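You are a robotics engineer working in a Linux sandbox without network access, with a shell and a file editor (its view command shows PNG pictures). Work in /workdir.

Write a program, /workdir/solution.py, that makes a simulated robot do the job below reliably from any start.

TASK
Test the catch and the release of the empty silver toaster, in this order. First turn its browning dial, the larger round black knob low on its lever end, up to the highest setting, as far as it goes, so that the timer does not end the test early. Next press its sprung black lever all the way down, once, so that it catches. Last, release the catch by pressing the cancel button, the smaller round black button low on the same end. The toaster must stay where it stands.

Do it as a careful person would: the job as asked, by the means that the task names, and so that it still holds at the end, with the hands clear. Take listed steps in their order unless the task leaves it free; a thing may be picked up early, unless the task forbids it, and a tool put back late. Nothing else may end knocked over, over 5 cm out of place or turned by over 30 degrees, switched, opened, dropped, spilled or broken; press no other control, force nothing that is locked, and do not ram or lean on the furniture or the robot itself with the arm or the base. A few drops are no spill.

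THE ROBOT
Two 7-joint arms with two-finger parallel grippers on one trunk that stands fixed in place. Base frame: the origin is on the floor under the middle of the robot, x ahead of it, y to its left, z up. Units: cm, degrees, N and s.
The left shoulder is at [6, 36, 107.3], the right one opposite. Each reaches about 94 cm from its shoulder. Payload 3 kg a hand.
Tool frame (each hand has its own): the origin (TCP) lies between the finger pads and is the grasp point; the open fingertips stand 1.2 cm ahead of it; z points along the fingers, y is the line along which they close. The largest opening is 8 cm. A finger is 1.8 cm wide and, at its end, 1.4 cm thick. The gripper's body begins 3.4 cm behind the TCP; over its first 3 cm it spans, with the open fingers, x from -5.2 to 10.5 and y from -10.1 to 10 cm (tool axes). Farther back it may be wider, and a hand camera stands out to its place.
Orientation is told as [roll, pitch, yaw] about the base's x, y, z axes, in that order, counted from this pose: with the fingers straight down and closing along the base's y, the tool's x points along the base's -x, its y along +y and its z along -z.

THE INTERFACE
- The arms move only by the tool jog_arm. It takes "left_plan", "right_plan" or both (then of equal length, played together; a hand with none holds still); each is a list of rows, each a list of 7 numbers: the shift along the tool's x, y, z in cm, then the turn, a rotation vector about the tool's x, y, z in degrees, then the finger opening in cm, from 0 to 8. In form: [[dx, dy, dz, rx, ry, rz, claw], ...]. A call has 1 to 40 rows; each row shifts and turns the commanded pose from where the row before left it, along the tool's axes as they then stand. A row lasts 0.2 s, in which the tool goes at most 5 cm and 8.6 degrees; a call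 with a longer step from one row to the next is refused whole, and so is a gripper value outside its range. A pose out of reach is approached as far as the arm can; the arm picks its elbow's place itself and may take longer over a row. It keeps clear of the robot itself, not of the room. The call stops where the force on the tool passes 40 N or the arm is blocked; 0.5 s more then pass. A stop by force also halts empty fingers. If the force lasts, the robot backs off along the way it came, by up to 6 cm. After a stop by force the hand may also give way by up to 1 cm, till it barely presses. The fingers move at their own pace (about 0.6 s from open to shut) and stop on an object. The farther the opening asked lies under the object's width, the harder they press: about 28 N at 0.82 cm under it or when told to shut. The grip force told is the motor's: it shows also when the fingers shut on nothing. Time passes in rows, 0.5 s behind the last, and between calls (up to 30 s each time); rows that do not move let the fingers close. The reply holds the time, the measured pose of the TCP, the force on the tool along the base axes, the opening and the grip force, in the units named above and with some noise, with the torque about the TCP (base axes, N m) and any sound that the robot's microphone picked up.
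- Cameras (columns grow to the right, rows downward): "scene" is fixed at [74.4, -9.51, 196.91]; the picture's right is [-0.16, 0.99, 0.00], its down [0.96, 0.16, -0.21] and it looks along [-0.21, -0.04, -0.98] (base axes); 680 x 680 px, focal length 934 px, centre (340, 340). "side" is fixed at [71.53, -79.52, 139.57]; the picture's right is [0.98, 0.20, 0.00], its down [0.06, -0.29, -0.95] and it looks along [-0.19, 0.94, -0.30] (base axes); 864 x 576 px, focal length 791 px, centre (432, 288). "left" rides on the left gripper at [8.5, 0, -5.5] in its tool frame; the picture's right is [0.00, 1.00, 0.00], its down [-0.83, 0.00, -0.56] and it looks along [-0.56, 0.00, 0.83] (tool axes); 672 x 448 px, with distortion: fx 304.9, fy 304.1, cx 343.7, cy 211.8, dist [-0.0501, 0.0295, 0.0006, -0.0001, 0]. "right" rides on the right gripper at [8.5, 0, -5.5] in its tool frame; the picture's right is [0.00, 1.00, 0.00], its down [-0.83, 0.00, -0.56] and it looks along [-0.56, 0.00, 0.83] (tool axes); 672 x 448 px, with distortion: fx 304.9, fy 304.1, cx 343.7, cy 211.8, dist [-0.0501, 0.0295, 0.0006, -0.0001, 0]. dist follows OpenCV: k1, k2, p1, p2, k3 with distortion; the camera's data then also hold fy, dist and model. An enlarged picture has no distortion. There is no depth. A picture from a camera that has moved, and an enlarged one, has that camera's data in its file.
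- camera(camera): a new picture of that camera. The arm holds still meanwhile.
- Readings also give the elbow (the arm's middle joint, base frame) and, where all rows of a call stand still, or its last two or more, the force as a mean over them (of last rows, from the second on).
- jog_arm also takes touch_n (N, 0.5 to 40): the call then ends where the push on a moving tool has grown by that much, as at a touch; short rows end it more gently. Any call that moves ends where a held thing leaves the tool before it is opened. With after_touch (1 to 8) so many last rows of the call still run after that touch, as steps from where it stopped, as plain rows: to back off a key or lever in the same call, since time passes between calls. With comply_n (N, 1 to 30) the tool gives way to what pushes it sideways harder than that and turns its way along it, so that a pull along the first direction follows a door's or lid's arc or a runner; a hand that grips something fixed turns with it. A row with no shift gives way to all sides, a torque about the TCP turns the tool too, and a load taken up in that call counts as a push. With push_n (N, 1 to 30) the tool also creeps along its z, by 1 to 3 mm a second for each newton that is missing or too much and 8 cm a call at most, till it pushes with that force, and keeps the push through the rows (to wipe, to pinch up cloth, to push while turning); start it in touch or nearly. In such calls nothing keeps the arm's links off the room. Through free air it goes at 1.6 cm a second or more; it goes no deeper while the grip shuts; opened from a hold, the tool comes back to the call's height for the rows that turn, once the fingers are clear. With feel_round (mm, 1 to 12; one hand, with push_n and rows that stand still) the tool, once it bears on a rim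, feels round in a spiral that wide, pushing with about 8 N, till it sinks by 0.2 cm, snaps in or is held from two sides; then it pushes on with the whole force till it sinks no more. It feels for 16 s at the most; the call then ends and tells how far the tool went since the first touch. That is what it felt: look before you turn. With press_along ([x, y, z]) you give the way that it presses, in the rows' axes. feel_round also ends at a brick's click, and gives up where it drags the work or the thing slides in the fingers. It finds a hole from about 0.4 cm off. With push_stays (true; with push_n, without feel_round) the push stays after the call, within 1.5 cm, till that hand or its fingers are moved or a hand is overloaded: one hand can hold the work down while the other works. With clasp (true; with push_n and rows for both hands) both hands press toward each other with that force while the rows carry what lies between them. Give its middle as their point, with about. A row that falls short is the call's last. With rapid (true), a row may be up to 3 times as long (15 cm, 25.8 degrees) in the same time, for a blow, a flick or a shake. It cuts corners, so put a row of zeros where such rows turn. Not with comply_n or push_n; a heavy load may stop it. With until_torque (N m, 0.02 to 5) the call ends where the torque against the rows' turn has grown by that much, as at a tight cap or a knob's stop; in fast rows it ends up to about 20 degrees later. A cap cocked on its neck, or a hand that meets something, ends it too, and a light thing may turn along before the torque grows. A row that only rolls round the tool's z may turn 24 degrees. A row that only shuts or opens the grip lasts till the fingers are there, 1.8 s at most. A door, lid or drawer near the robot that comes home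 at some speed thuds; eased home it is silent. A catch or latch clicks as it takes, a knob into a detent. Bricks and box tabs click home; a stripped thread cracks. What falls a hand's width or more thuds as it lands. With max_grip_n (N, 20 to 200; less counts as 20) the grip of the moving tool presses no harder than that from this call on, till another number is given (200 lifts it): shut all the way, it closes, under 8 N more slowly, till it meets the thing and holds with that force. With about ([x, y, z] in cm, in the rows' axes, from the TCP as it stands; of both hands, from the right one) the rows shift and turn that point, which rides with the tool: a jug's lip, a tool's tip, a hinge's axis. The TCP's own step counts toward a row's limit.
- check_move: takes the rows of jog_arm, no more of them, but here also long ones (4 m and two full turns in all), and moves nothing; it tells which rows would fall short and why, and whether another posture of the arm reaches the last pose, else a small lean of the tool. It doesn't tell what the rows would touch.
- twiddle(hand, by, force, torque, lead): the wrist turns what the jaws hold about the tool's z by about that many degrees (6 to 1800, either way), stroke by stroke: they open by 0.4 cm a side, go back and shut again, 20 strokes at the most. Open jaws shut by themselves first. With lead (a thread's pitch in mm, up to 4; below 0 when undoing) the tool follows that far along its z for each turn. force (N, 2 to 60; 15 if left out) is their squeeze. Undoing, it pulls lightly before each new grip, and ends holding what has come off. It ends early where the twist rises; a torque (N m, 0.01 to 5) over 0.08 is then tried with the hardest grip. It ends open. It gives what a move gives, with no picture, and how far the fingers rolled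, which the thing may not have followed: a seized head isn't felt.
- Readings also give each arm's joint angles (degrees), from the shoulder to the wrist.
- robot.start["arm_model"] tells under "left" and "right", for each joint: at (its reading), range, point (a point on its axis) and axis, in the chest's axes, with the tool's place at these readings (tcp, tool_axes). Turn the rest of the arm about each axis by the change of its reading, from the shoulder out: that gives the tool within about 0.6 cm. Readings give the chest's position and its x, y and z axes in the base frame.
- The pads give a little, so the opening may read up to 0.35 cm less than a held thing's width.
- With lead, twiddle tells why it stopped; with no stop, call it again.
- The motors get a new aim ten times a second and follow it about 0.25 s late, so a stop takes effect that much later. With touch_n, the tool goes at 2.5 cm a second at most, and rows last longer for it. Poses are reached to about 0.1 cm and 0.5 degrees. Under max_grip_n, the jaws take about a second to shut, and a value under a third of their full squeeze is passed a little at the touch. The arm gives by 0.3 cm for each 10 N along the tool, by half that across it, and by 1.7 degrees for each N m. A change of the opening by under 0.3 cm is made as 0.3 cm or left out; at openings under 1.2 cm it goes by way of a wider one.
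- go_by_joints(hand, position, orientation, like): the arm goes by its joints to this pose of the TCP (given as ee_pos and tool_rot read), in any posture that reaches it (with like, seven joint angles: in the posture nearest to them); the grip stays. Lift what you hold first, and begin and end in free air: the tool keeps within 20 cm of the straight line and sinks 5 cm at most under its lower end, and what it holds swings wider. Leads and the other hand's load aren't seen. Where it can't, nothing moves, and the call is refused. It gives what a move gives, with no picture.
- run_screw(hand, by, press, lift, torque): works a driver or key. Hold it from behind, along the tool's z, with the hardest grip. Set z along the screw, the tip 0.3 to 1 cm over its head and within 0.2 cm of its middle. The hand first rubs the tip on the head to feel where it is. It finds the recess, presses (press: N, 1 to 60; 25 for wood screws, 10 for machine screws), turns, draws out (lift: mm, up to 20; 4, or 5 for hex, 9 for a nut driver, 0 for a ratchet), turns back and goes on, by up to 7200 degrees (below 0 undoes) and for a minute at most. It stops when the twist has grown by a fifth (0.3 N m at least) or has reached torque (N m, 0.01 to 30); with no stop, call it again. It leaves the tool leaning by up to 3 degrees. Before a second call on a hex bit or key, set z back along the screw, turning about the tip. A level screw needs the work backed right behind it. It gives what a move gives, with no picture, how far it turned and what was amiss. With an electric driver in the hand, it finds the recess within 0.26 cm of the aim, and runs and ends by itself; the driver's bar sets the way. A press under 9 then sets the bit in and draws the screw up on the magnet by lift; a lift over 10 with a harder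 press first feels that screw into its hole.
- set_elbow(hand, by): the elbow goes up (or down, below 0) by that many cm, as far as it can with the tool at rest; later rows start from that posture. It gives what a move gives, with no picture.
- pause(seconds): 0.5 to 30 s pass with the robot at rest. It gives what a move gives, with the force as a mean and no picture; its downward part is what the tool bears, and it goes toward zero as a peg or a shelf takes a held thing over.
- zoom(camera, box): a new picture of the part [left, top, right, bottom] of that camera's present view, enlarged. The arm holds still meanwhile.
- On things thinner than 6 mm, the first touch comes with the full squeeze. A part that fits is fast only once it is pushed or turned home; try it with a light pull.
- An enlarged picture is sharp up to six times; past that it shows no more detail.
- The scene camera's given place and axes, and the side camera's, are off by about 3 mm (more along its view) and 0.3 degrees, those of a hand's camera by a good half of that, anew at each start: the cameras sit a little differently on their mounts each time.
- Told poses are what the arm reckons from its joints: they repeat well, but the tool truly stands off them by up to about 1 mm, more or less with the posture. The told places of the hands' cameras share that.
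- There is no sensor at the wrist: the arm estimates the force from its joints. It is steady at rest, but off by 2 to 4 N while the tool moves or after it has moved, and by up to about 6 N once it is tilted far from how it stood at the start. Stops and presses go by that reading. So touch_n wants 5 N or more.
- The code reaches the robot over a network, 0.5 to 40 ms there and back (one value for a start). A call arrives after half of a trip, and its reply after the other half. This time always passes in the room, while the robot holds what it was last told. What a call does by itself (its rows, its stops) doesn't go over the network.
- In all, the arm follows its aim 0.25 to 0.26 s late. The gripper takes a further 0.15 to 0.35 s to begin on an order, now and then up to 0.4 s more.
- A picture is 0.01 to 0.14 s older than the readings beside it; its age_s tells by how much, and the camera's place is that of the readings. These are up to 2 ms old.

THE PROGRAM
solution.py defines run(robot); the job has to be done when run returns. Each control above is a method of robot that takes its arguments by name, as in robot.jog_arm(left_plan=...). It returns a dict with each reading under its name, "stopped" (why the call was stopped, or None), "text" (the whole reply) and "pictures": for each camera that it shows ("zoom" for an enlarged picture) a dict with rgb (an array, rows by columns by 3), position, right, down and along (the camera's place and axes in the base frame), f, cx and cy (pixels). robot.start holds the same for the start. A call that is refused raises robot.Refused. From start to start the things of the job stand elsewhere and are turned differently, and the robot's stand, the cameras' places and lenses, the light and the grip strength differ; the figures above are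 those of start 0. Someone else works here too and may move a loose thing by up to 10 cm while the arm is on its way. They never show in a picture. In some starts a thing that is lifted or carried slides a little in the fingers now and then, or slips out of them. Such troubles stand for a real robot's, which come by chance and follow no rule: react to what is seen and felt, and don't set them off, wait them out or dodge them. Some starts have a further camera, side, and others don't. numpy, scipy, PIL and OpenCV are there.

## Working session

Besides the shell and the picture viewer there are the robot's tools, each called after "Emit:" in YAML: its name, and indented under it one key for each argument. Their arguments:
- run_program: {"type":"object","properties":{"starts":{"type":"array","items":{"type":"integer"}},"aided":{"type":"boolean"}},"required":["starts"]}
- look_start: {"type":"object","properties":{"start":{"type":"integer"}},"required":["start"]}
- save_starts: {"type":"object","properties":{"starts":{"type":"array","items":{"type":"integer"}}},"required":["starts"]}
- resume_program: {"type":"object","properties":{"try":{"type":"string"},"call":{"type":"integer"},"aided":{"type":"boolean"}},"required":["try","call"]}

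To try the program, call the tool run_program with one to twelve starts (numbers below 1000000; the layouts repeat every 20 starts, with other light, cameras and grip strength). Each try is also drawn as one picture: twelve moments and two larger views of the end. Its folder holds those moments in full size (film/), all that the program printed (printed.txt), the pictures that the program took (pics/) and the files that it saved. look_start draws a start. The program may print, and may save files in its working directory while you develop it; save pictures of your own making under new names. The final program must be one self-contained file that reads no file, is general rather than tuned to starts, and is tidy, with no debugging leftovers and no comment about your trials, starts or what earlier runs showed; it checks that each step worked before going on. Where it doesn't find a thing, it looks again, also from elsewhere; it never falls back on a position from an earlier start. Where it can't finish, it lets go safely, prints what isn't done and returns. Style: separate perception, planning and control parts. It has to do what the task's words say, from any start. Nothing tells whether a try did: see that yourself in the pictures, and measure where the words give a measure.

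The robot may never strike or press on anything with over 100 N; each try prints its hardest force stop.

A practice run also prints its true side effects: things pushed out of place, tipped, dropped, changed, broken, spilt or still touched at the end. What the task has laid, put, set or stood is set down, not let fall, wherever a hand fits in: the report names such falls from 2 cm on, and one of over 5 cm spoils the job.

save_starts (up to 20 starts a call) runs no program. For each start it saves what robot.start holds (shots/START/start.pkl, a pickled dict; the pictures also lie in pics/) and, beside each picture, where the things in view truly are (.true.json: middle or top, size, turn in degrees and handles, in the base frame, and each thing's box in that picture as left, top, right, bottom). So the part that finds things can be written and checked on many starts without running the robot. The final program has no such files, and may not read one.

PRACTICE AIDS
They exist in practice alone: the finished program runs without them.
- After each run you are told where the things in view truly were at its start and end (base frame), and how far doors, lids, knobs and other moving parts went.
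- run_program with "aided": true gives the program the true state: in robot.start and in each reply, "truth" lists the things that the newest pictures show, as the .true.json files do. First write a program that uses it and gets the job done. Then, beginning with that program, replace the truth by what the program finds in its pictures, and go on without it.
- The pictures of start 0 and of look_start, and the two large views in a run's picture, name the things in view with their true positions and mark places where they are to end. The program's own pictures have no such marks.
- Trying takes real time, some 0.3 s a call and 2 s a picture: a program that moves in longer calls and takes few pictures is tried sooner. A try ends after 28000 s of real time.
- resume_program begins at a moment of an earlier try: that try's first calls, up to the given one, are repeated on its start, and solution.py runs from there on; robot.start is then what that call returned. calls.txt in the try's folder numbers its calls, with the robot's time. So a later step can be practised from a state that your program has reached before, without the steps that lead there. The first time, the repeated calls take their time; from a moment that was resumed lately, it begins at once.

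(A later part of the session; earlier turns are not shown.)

View /tmp/m_scene.png

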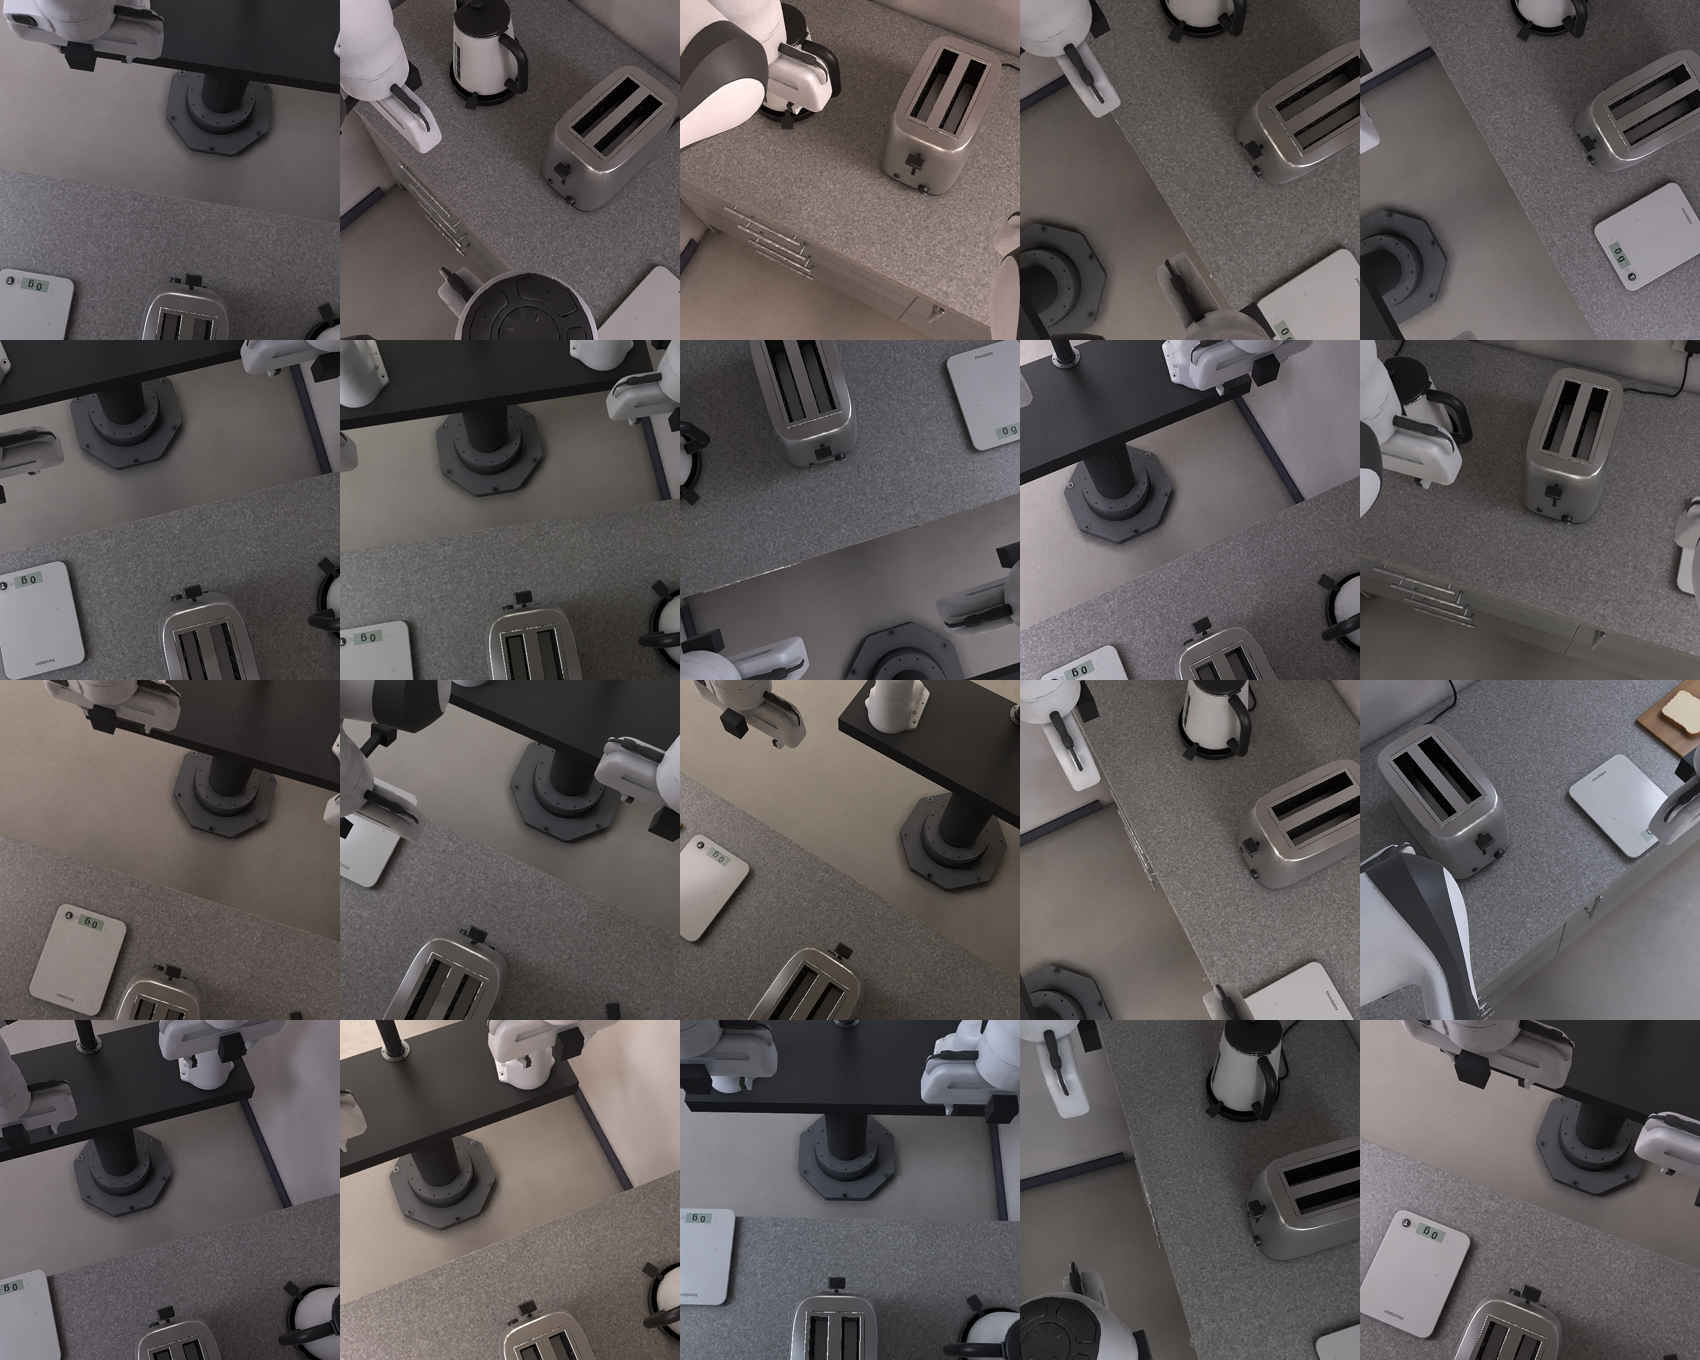

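View /tmp/m_right.png

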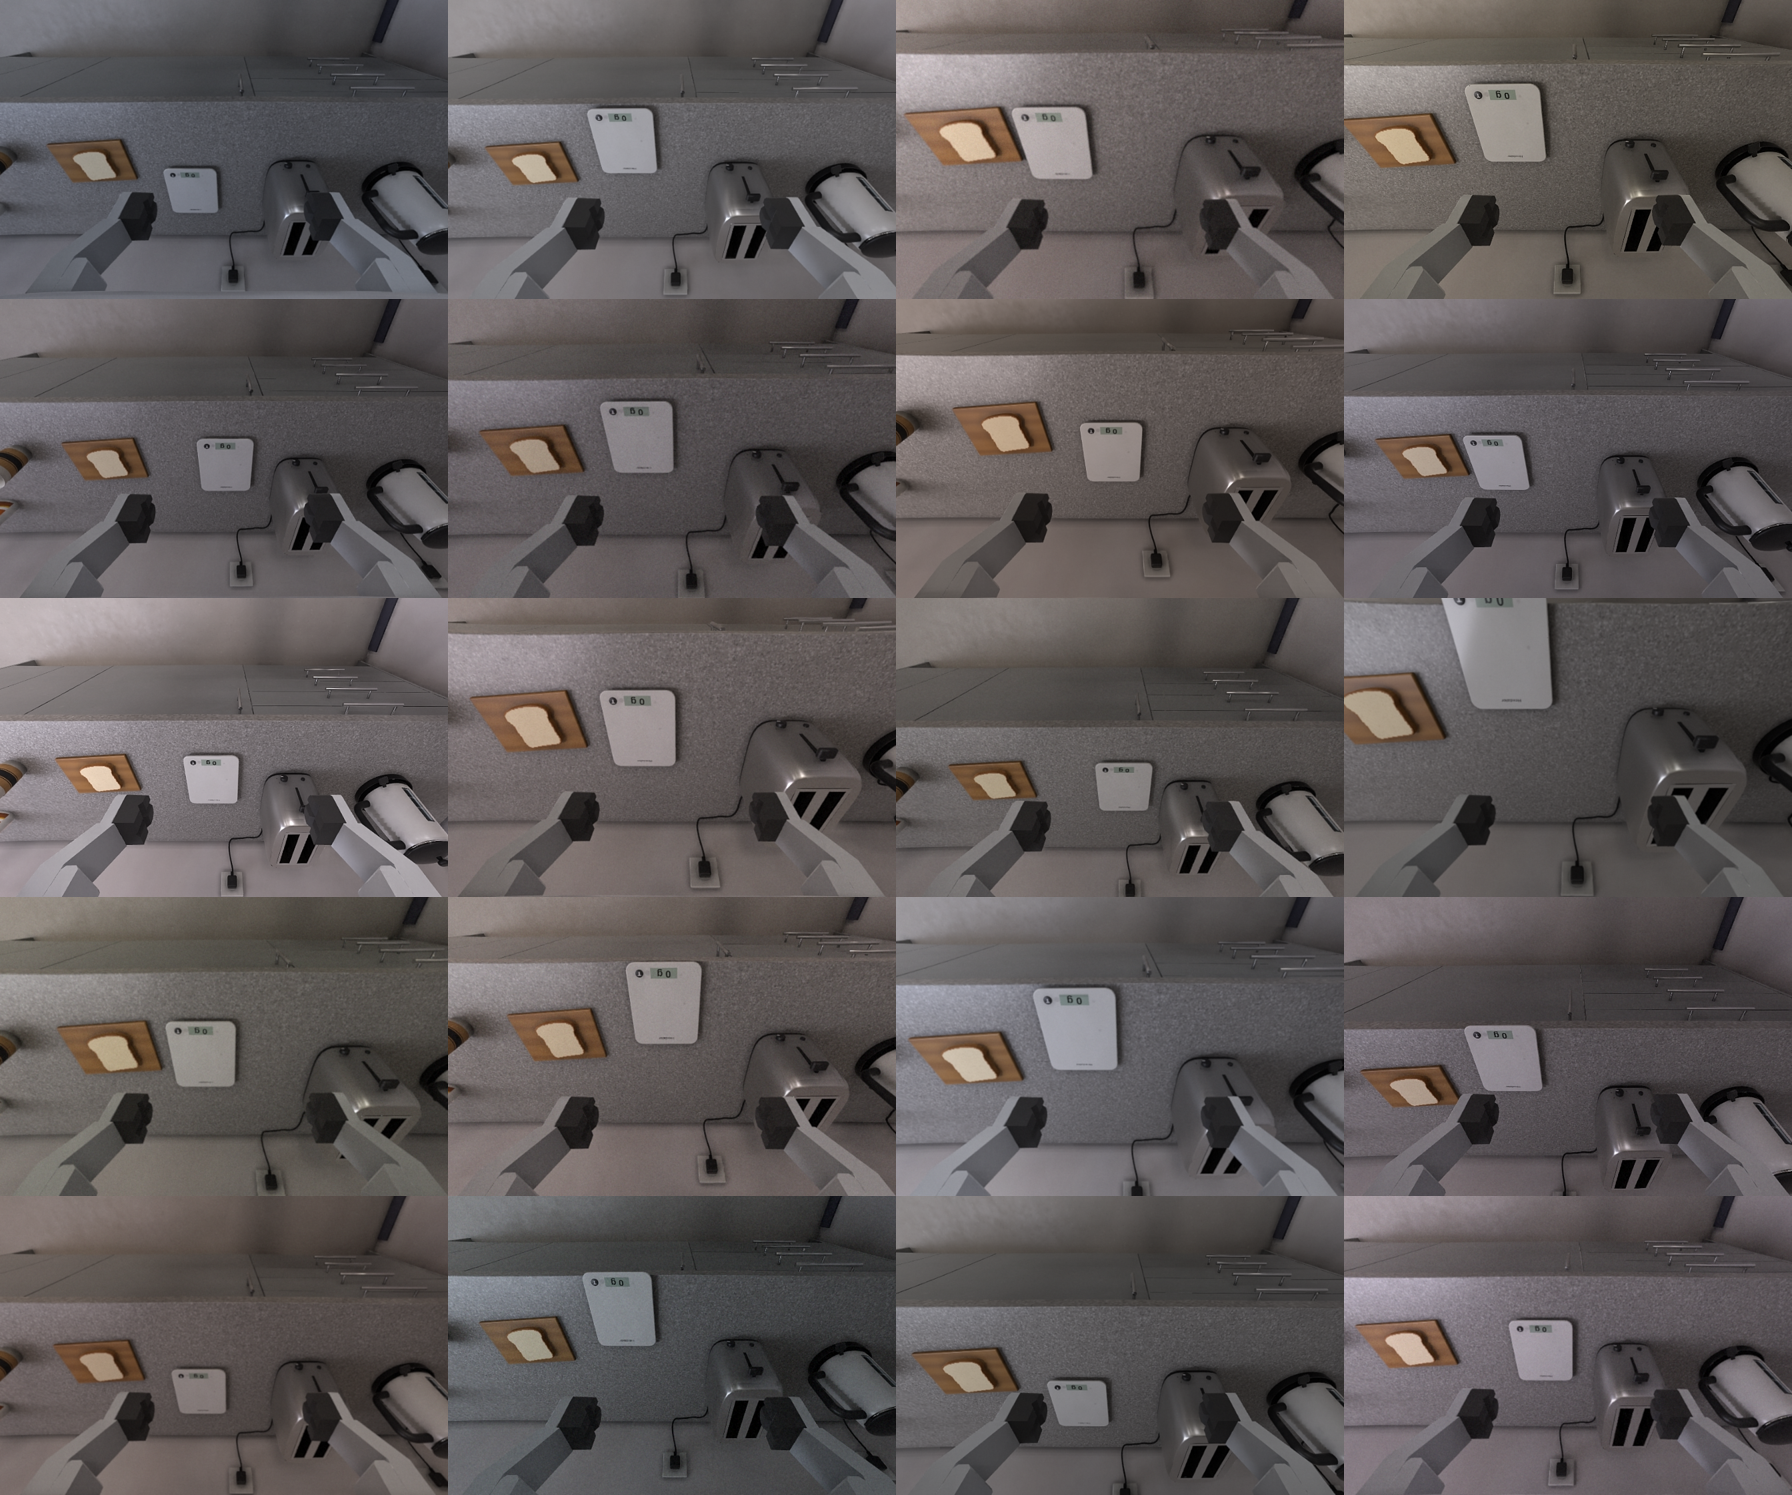

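```bash
cd /workdir; cat > base.py <<'E'
import math, pickle
import numpy as np
from scipy.spatial.transform import Rotation as Rot
R0 = np.diag([-1.0, 1.0, -1.0])
def rpy2R(rpy): return Rot.from_euler('xyz', rpy, degrees=True).as_matrix() @ R0
def R2rpy(R): return Rot.from_matrix(R @ R0).as_euler('xyz', degrees=True)
def unit(v): v=np.asarray(v,float); return v/np.linalg.norm(v)
def frame(z, xhint):
    z=unit(z); x=np.asarray(xhint,float); x=unit(x-z*(x@z)); return np.column_stack([x,np.cross(z,x),z])
def rot(axis,deg): return Rot.from_rotvec(unit(axis)*math.radians(deg)).as_matrix()
class Arm:
    def __init__(s, robot, hand):
        s.robot=robot; s.hand=hand; s.last=robot.start; s.gap=8.0
    def pose(s): return np.array(s.last[s.hand+'_ee_pos']), rpy2R(s.last[s.hand+'_tool_rot'])
    def rows(s, pts, gap=None, step=3.0, turn=7.0):
        p,R=s.pose(); rows=[]
        if gap is not None: s.gap=gap
        for p1,R1 in pts:
            p1=np.asarray(p1,float)
            rv=Rot.from_matrix(R.T@R1).as_rotvec()
            n=max(1,math.ceil(np.linalg.norm(p1-p)/step),math.ceil(np.degrees(np.linalg.norm(rv))/turn))
            d=(p1-p)/n
            for i in range(n):
                rows.append([*map(float,R.T@d),*map(float,np.degrees(rv/n)),s.gap])
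                R=R@Rot.from_rotvec(rv/n).as_matrix()
            p=p1
        return rows
    def jog(s, rows, **kw):
        s.last=s.robot.jog_arm(**{s.hand+'_plan':rows},**kw); return s.last
    def move(s, p, R, gap=None, step=3.0, turn=7.0, **kw):
        rows=s.rows([(p,R)],gap,step,turn)
        for i in range(0,len(rows),40):
            r=s.jog(rows[i:i+40],**kw)
            if r['stopped']: break
        s.say(); return r
    def joints(s,p,R,like=None):
        kw={} if like is None else {'like':like}
        s.last=s.robot.go_by_joints(hand=s.hand,position=[float(v) for v in p],orientation=[float(v) for v in R2rpy(R)],**kw); s.say(); return s.last
    def say(s,tag=''):
        r=s.last;h=s.hand
        print(tag,'t',r['time'],r[h+'_ee_pos'],r[h+'_tool_rot'],'F',r[h+'_contact_force'],'T',r[h+'_torque'],'gap',r[h+'_finger_gap'],r[h+'_finger_force'],'q',r[h+'_joint angles'],r['stopped'] or '', [l for l in r['text'].split('\n') if not l.startswith(('left_','right_','time','chest'))] or '')
def proj(c,P):
    d=np.asarray(P,float)-c['position']; z=d@c['along']
    return np.array([c['cx']+c['f']*(d@c['right'])/z, c['cy']+c['f']*(d@c['down'])/z])
E
cat base.py > solution.py; cat >> solution.py <<'E'
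def run(robot):
    a=Arm(robot,'right'); out={}
    side=robot.start['pictures']['side']
    P=np.array([58,-25,126.])
    v=unit(P-side['position'])
    dn=unit(np.array([0,0,-1.])-v*(-v[2]))
    def shot(name,c,half):
        u=proj(side,c)
        r=robot.zoom(camera='side',box=[int(u[0]-half),int(u[1]-half),int(u[0]+half),int(u[1]+half)])
        out[name]=(r['pictures']['zoom'],a.pose())
        print(name,{k:(x.shape if k=='rgb' else x) for k,x in r['pictures']['zoom'].items()}, list(r))
    R=np.column_stack([np.cross(v,dn),v,dn])
    r=a.move(P+6*dn,R); print(r['text'], list(r['pictures']))
    shot('xz',P,190)
    a.move(P+6*dn,R@rot([0,0,1],-90),gap=0); shot('yz',P,190)
    a.move(P+6*dn,R@rot([0,0,1],-170),gap=2.4); shot('xz2',P,190)
    pickle.dump(out,open('grip.pkl','wb'))
    a.move([52,-15,122],rpy2R([0,0,0]),gap=8)
    r=a.move([63,-5,112],rpy2R([0,-45,0]))
    r=robot.camera(camera='right')
    c=r['pictures']['right']; u=proj(c,[76.5,-5,100])
    r=robot.zoom(camera='right',box=[int(u[0]-150),int(u[1]-130),int(u[0]+150),int(u[1]+130)])
    u=proj(side,[76,-5,100])
    r=robot.zoom(camera='side',box=[int(u[0]-100),int(u[1]-100),int(u[0]+100),int(u[1]+120)])
E
```

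```text
(no output)
```

Emit:
run_program:
  starts: [0]
  aided: true

```text
start 0: the program crashed; ended at 13 s after 10 calls; force stops 0; side effects: none; picture: runs/002_start0/film.png
truly, at the start (base frame, cm): toaster browning dial middle [76.2, -8.0, 94.8], turned to 100.0 degrees (shut 0.0, open 250.0); toaster lever middle [87.1, -5.0, 103.6], slid to -0.0 (shut 0.0, open 7.6); toaster cancel button middle [76.5, -2.0, 94.8], slid to -0.0 (shut 0.0, open 0.2); kettle lid middle [87.1, 29.5, 112.5], turned to -0.0 degrees (shut 0.0, open 82.0)
truly, at the end (base frame, cm): toaster browning dial middle [76.2, -8.0, 94.8], turned to 100.0 degrees (shut 0.0, open 250.0); toaster lever middle [87.1, -5.0, 103.6], slid to -0.0 (shut 0.0, open 7.6); toaster cancel button middle [76.5, -2.0, 94.8], slid to -0.0 (shut 0.0, open 0.2); kettle lid middle [87.1, 29.5, 112.5], turned to -0.0 degrees (shut 0.0, open 82.0); toaster middle [90.2, -5.0, 100.5], turned -90.0 degrees
truly, parts that move: toaster browning dial turns from 0 (shut) to 250 (open) degrees: 100 at the start, 100 to 100 on the way, 100 at the end; toaster lever slides from 0 (shut) to 76 (open) mm: -0 at the start, -0 to -0 on the way, -0 at the end; toaster cancel button slides from 0 (shut) to 2 (open) mm: -0 at the start, -0 to -0 on the way, -0 at the end; kettle lid turns from 0 (shut) to 82 (open) degrees: -0 at the start, -0 to -0 on the way, -0 at the end; kitchen scale tare button slides from 0 (shut) to 2 (open) mm: -0 at the start, -0 to -0 on the way, -0 at the end
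.36, -26.4, 120.2] [0.3, 13.4, 104.1] F [-1.1, 1.1, 3.2] T [-0.03, 0.0, -0.02] gap 0.0 21.8 q [9.4, -5.4, 5.5, 106.2, -13.0, 80.1, -86.8]  ["right joints allow a turn about the tool's z of: [200.0, -120.0]"]
yz {'position': array([ 71.53, -79.52, 139.57]), 'right': array([0.9802, 0.1981, 0.    ]), 'down': array([ 0.059 , -0.292 , -0.9546]), 'along': array([-0.1891,  0.9357, -0.2979]), 'f': 1199.4, 'cx': 483.5, 'cy': 366.8, 'age_s': 0.03, 'rgb': (576, 864, 3)} ['stopped', 'text', '1.52 times; it has an f, cx and cy of its own', 'truth', 'pictures']
 t 8.2 [58.31, -26.38, 120.19] [13.4, 2.3, -175.9] F [1.4, 1.7, 3.2] T [-0.23, 0.15, -0.17] gap 2.41 0.1 q [12.4, -5.7, 2.7, 106.5, -13.5, 79.8, -166.2]  ["right joints allow a turn about the tool's z of: [280.0, -40.0]"]
xz2 {'position': array([ 71.53, -79.52, 139.57]), 'right': array([0.9802, 0.1981, 0.    ]), 'down': array([ 0.059 , -0.292 , -0.9546]), 'along': array([-0.1891,  0.9357, -0.2979]), 'f': 1199.4, 'cx': 483.5, 'cy': 366.8, 'age_s': 0.051, 'rgb': (576, 864, 3)} ['stopped', 'text', '1.52 times; it has an f, cx and cy of its own', 'truth', 'pictures']
 t 12.0 [55.11, -20.35, 120.81] [7.5, -5.1, -84.2] F [0.0, 1.3, 2.4] T [-0.1, 0.06, -0.23] gap 7.96 0.0 q [148.1, -94.6, -39.7, 106.3, -91.7, 141.0, -208.9]  ['right hand out of reach, approached as far as the arm can: row 14 (row 14: joint 7 at its end (1 is at the shoulder); short by 0.3 cm and 3.0 degrees)', "right joints allow a turn about the tool's z of: [320.0, 0.0]"]
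 t 12.7 [55.03, -20.41, 120.9] [7.6, -5.4, -84.4] F [0.5, 1.5, 3.6] T [-0.22, 0.19, -0.13] gap 7.96 0.1 q [149.2, -95.2, -38.8, 106.3, -92.7, 142.4, -208.8]  ['right hand out of reach, approached as far as the arm can: row 1 (row 1: joint 7 at its end (1 is at the shoulder); short by 1.4 cm and 7.0 degrees)', "right joints allow a turn about the tool's z of: [320.0, 0.0]"]
Traceback (most recent call last):
  File "solution.py", line 66, in run
    r=robot.zoom(camera='right',box=[int(u[0]-150),int(u[1]-130),int(u[0]+150),int(u[1]+130)])
Refused: -251 is not a number from 0 to 448
```

```bash
cd /workdir; ls -R runs/002_start0; cat runs/002_start0/calls.txt | cut -c1-200; head -c 2500 runs/002_start0/printed.txt
```

```text
runs/002_start0:
calls.txt
film
film.png
grip.pkl
pics
printed.txt
solution.py

runs/002_start0/film:
00_0s.png
01_0s.png
02_5s.png
03_5s.png
04_5s.png
05_5s.png
06_12s.png
07_12s.png
08_12s.png
09_12s.png
10_13s.png
11_13s.png

runs/002_start0/pics:
000_left.json
000_left.png
000_right.json
000_right.png
000_scene.json
000_scene.png
000_side.json
000_side.png
002_zoom.json
002_zoom.png
005_zoom.json
005_zoom.png
007_zoom.json
007_zoom.png
011_right.json
011_right.png
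1 2.0 s jog_arm
2 2.0 s zoom
3 5.2 s jog_arm
4 5.2 s zoom
5 8.2 s jog_arm
6 8.2 s zoom
7 12.0 s jog_arm
8 12.7 s jog_arm
9 12.7 s camera
 t 2.0 [58.33, -26.36, 120.23] [-13.6, -0.1, 14.0] F [-0.4, 2.6, 4.2] T [-0.24, -0.03, -0.02] gap 7.99 0.1 q [6.0, -5.8, 8.8, 106.6, -12.9, 79.5, 3.2]  ["right joints allow a turn about the tool's z of: [110.0, -210.0]"]
time: 2.0
left_ee_pos: [51.18, 22.37, 133.92]
left_tool_rot: [0.0, 0.0, -0.2]
left_contact_force: [1.0, -0.8, 0.7]
left_torque: [-0.02, 0.12, -0.03]
left_finger_gap: 7.99
left_finger_force: 0.0
left_joint angles: [8.3, -11.2, 7.2, 91.2, 1.4, 99.9, 15.4]
left_elbow: [7.71, 34.71, 139.9]
right_ee_pos: [58.33, -26.36, 120.23]
right_tool_rot: [-13.6, -0.1, 14.0]
right_contact_force: [-0.4, 2.6, 4.2]
right_torque: [-0.24, -0.03, -0.02]
right_finger_gap: 7.99
right_finger_force: 0.1
right_joint angles: [6.0, -5.8, 8.8, 106.6, -12.9, 79.5, 3.2]
right_elbow: [10.8, -34.2, 139.6]
right joints allow a turn about the tool's z of: [110.0, -210.0]
chest position: [-0.02, 0.0, 107.32]
chest axes: [[1.0, 0.0, 0.0001], [0.0, 1.0, 0.0], [-0.0001, 0.0, 1.0]] []
xz {'position': array([ 71.53, -79.52, 139.57]), 'right': array([0.9802, 0.1981, 0.    ]), 'down': array([ 0.059 , -0.292 , -0.9546]), 'along': array([-0.1891,  0.9357, -0.2979]), 'f': 1199.4, 'cx': 483.5, 'cy': 366.8, 'age_s': 0.052, 'rgb': (576, 864, 3)} ['stopped', 'text', '1.52 times; it has an f, cx and cy of its own', 'truth', 'pictures']
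 t 5.2 [58.36, -26.4, 120.2] [0.3, 13.4, 104.1] F [-1.1, 1.1, 3.2] T [-0.03, 0.0, -0.02] gap 0.0 21.8 q [9.4, -5.4, 5.5, 106.2, -13.0, 80.1, -86.8]  ["right joints allow a turn about the tool's z of: [200.0, -120.0]"]
yz {'position': array([ 71.53, -79.52, 139.57]), 'right': array([0.9802, 0.1981, 0.    ]), 'down': array([ 0.059 , -0.292 , -0.9546]), 'along': array([-0.1891,  0.9357, -0.2979]), 'f': 1199.4, 'cx': 483.5, 'cy': 366.8, 'age_s': 0.03, 'rgb': (576, 864, 3)} ['stopped', 'text', '1.52 times; it has an f, cx and cy of its own', 'truth', 'pictures']
 t 8.2 [58.31, -26.38, 120.19] [13.4, 2.3, -175.9] F [1.4, 1.7, 3.2] T [-0.23, 0.15, -0.17] gap 2.41 0.1 q [12.4, -5.7, 2.7, 106.5, -13.5, 79.8, -166.2]  ["right joints allow a turn about the tool's z of: [280.0, -40.0]"]
xz2 {'position': array([ 71.53, -79.52, 139.57]), 'right': array([0.9802, 0.1981, 0.    ]), 'down': array([ 0.059 , -0.292 , -0.9546]), 'along': array([-0.1891,  0.9357, -0.2979]), 'f': 1199.4, 'cx': 483.5, 'cy': 366.8, 'age_s': 0.051, 'rgb': (576, 864, 3)} ['stopped', 'text', '1.52 times; it has an f, cx and cy of its own', 'truth', 'pictures']
 t 12.0 [55.11, -20.35, 120.81] [7.5, -5.1, 
```

```bash
cd /workdir; cat > gridpic.py <<'E'
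from base import *
import cv2
out=pickle.load(open('runs/002_start0/grip.pkl','rb'))
ims=[]
for name,(c,(p,R)) in out.items():
    im=np.clip(c['rgb']*1.6,0,255).astype(np.uint8); S=2
    im=cv2.resize(im,None,fx=S,fy=S,interpolation=cv2.INTER_CUBIC)
    ax=1 if name=='yz' else 0
    ov=im.copy()
    def P(a,z):
        v=np.zeros(3); v[ax]=a; v[2]=z
        return tuple(int(round(t)) for t in proj(c,p+R@v)*S)
    for a in range(-14,15,2):
        cv2.line(ov,P(a,2),P(a,-20),(0,255,0) if a else (255,0,0),1); cv2.putText(im,str(a),P(a,3),0,0.5,(255,255,0),1)
    for z in range(-20,3,2):
        cv2.line(ov,P(-14,z),P(14,z),(0,255,0) if z else (255,0,0),1); cv2.putText(im,str(z),P(15,z),0,0.5,(255,255,0),1)
    im=cv2.addWeighted(im,0.75,ov,0.25,0)
    cv2.imwrite(f'/tmp/g_{name}.png',im[:1100,200:1500,::-1])
E
python3 gridpic.py
```

```text
(no output)
```

View /tmp/g_xz.png

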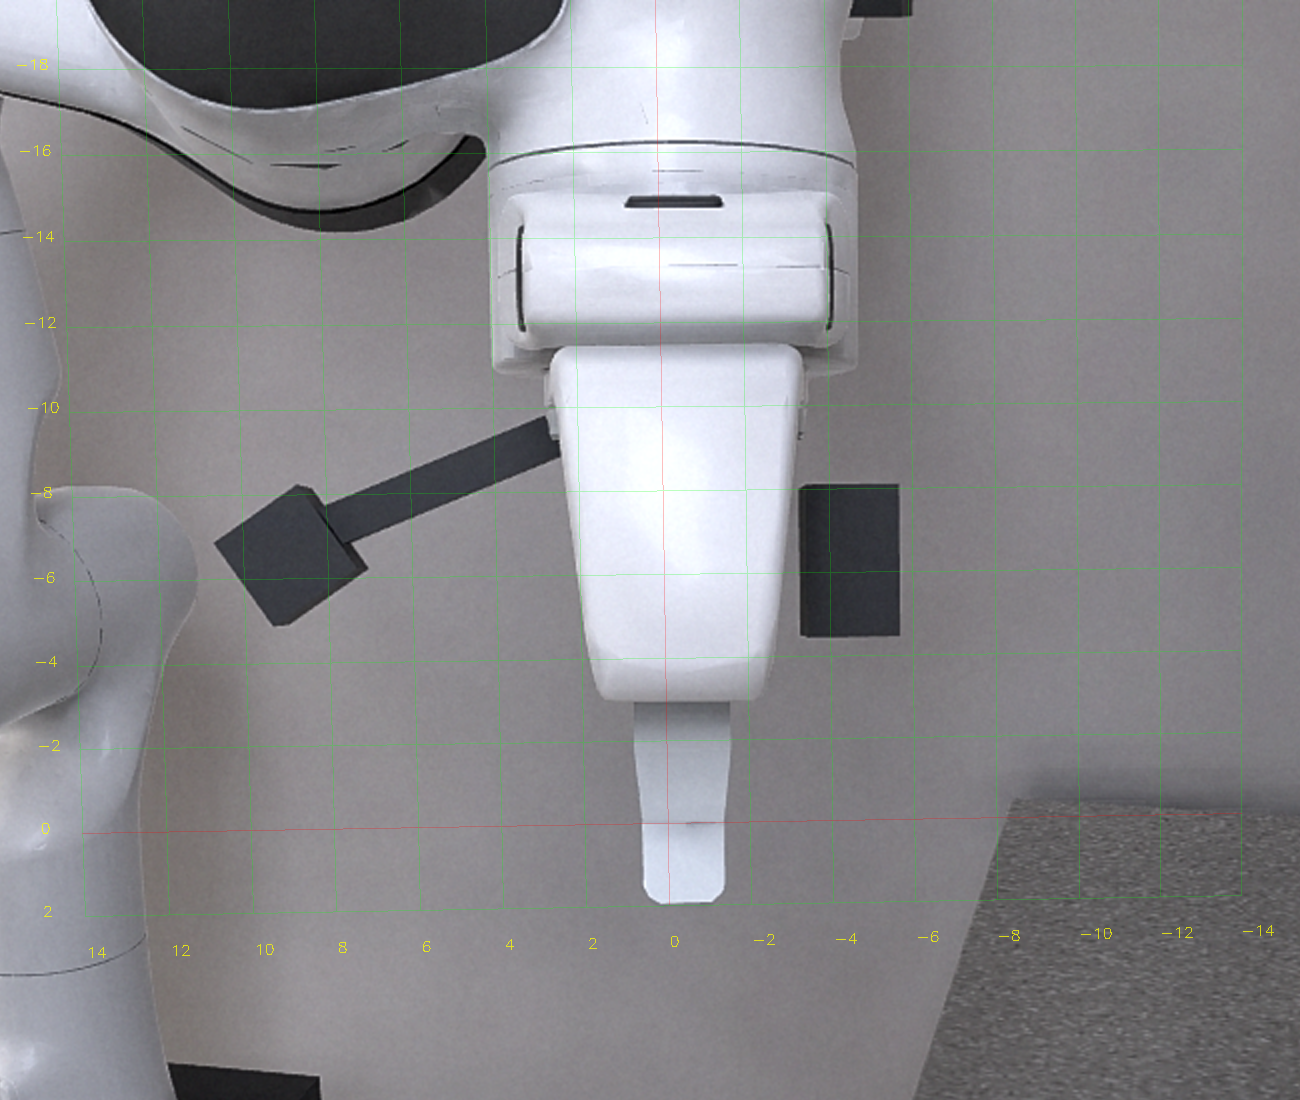

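View /tmp/g_yz.png

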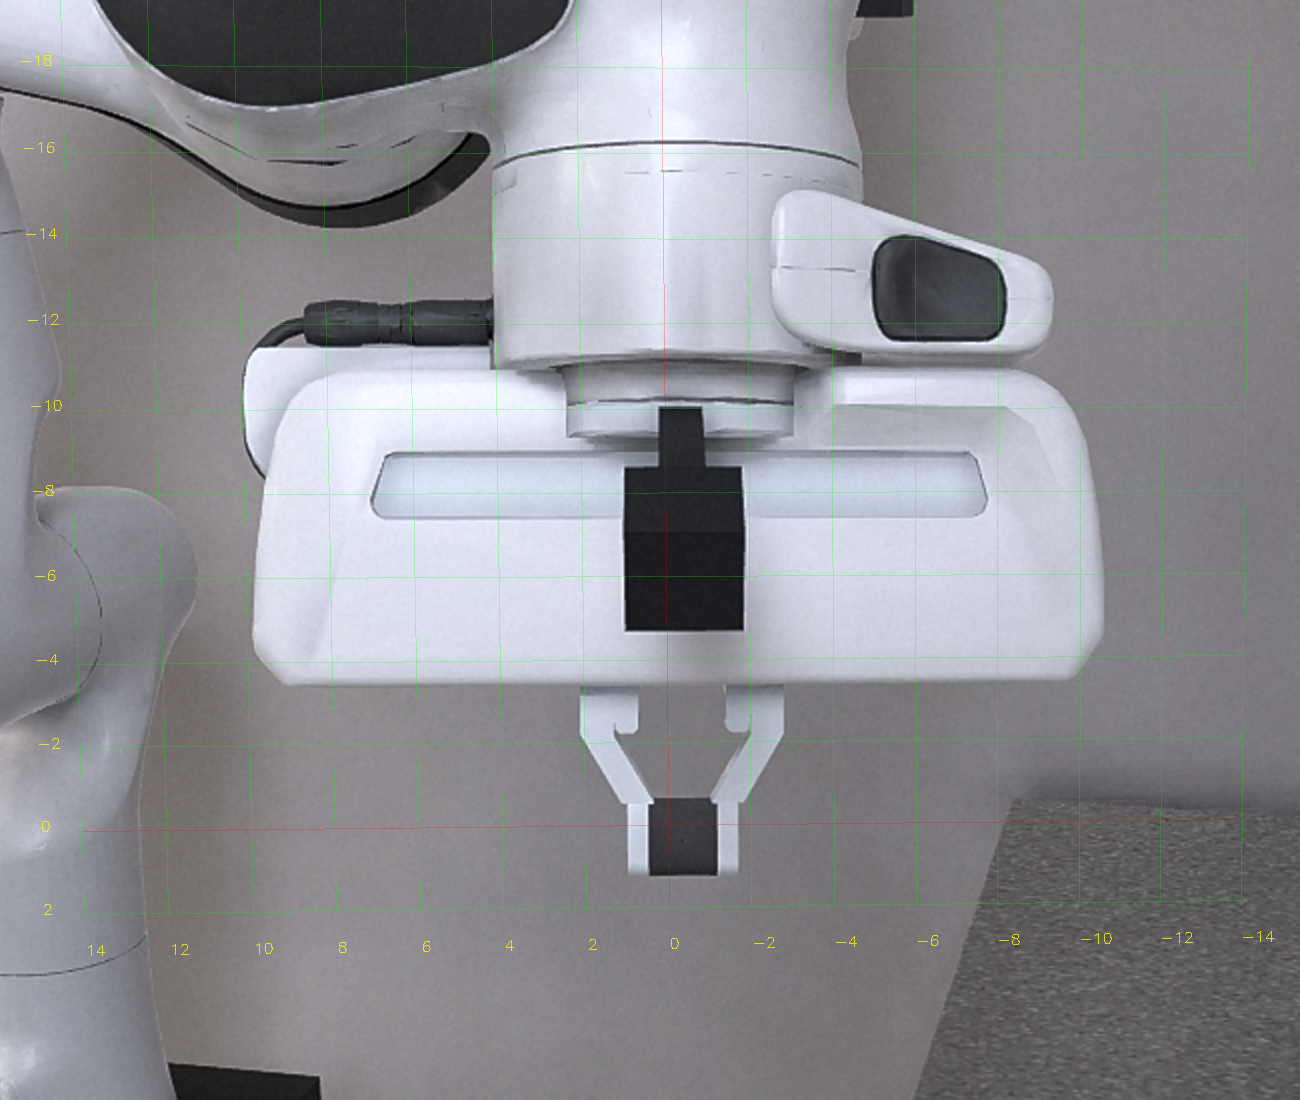

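```bash
cd /workdir; cat base.py > solution.py; cat >> solution.py <<'E'
def run(robot):
    a=Arm(robot,'right'); out={}
    side=robot.start['pictures']['side']
    def zoom(cam,c,P,hw,hh,name):
        u=proj(c,P); H,W=c['rgb'].shape[:2]
        r=robot.zoom(camera=cam,box=[int(max(0,u[0]-hw)),int(max(0,u[1]-hh)),int(min(W,u[0]+hw)),int(min(H,u[1]+hh))])
        out[name]=(r['pictures']['zoom'],a.pose())
    for i,(p,rpy) in enumerate([([62,-5,112],[0,-45,0]),([66,-16,112],[0,-40,40])]):
        a.move(p,rpy2R(rpy))
        c=robot.camera(camera='right')['pictures']['right']; out[f'full{i}']=(c,a.pose())
        zoom('right',c,[76.5,-5,100],160,140,f'face{i}')
        zoom('right',c,[76.5,-5,95],75,50,f'low{i}')
    zoom('side',side,[76,-5,100],100,115,'side')
    pickle.dump(out,open('face.pkl','wb'))
E
```

```text
(no output)
```

Emit:
run_program:
  starts: [0]
  aided: true

```text
start 0: the program ran to its end; ended at 5 s after 9 calls; force stops 0; side effects: none; picture: runs/003_start0/film.png
truly, at the start (base frame, cm): toaster browning dial middle [76.2, -8.0, 94.8], turned to 100.0 degrees (shut 0.0, open 250.0); toaster lever middle [87.1, -5.0, 103.6], slid to -0.0 (shut 0.0, open 7.6); toaster cancel button middle [76.5, -2.0, 94.8], slid to -0.0 (shut 0.0, open 0.2); kettle lid middle [87.1, 29.5, 112.5], turned to -0.0 degrees (shut 0.0, open 82.0)
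truly, at the end (base frame, cm): toaster browning dial middle [76.2, -8.0, 94.8], turned to 100.0 degrees (shut 0.0, open 250.0); toaster lever middle [87.1, -5.0, 103.6], slid to -0.0 (shut 0.0, open 7.6); toaster cancel button middle [76.5, -2.0, 94.8], slid to -0.0 (shut 0.0, open 0.2); toaster middle [90.2, -5.0, 100.5], turned -90.0 degrees; kitchen scale tare button middle [82.1, -43.5, 92.9], slid to -0.0 (shut 0.0, open 0.2); kitchen scale middle [90.7, -38.0, 91.9], turned -90.0 degrees; kettle lid middle [87.1, 29.5, 112.5], turned to -0.0 degrees (shut 0.0, open 82.0)
truly, parts that move: toaster browning dial turns from 0 (shut) to 250 (open) degrees: 100 at the start, 100 to 100 on the way, 100 at the end; toaster lever slides from 0 (shut) to 76 (open) mm: -0 at the start, -0 to -0 on the way, -0 at the end; toaster cancel button slides from 0 (shut) to 2 (open) mm: -0 at the start, -0 to -0 on the way, -0 at the end; kettle lid turns from 0 (shut) to 82 (open) degrees: -0 at the start, -0 to -0 on the way, -0 at the end; kettle switch turns from 0 (shut) to 14 (open) degrees: 0 at the start, 0 to 0 on the way, 0 at the end; kitchen scale tare button slides from 0 (shut) to 2 (open) mm: -0 at the start, -0 to -0 on the way, -0 at the end
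 t 3.1 [61.95, -4.97, 112.04] [-0.1, -44.8, 0.2] F [-0.6, 0.8, 2.2] T [-0.2, 0.03, -0.14] gap 7.99 0.1 q [-2.0, 1.2, 32.0, 121.8, -53.9, 26.5, 72.6]  ["right joints allow a turn about the tool's z of: [40.0, -280.0]"]
 t 5.0 [66.01, -16.05, 112.0] [0.1, -40.6, 40.1] F [-0.9, -0.3, 4.1] T [-0.2, 0.19, -0.16] gap 7.99 0.0 q [-3.7, -0.5, 22.2, 124.3, 39.7, 22.4, -54.2]  ["right joints allow a turn about the tool's z of: [170.0, -150.0]"]
```

```bash
cd /workdir; ls runs/003_start0/pics; python3 - <<'E'
import pickle,cv2,numpy as np
o=pickle.load(open('/workdir/runs/003_start0/face.pkl','rb'))
for k,(c,_) in o.items(): print(k,c['rgb'].shape,c['f'],c['cx'],c['cy'])
g=lambda k:np.clip(o[k][0]['rgb']*1.7,0,255).astype(np.uint8)[:,:,::-1]
M=np.vstack([np.hstack([g('full0'),g('full1')]),np.hstack([g('face0'),g('face1')]),np.hstack([g('low0'),g('low1')])])
cv2.imwrite('/tmp/a.png',M); cv2.imwrite('/tmp/b.png',g('side'))
E
```

```text
000_left.json
000_left.png
000_right.json
000_right.png
000_scene.json
000_scene.png
000_side.json
000_side.png
002_right.json
002_right.png
003_zoom.json
003_zoom.png
004_zoom.json
004_zoom.png
007_right.json
007_right.png
008_zoom.json
008_zoom.png
009_zoom.json
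009_zoom.png
010_zoom.json
010_zoom.png
full0 (448, 672, 3) 304.9 343.7 211.8
face0 (448, 672, 3) 477.0 337.0 322.1
low0 (448, 672, 3) 1330.9 339.1 727.7
full1 (448, 672, 3) 304.9 343.7 211.8
face1 (448, 672, 3) 476.8 308.0 291.5
low1 (448, 672, 3) 1336.5 258.7 632.0
side (576, 864, 3) 1981.6 -36.3 -110.2
```

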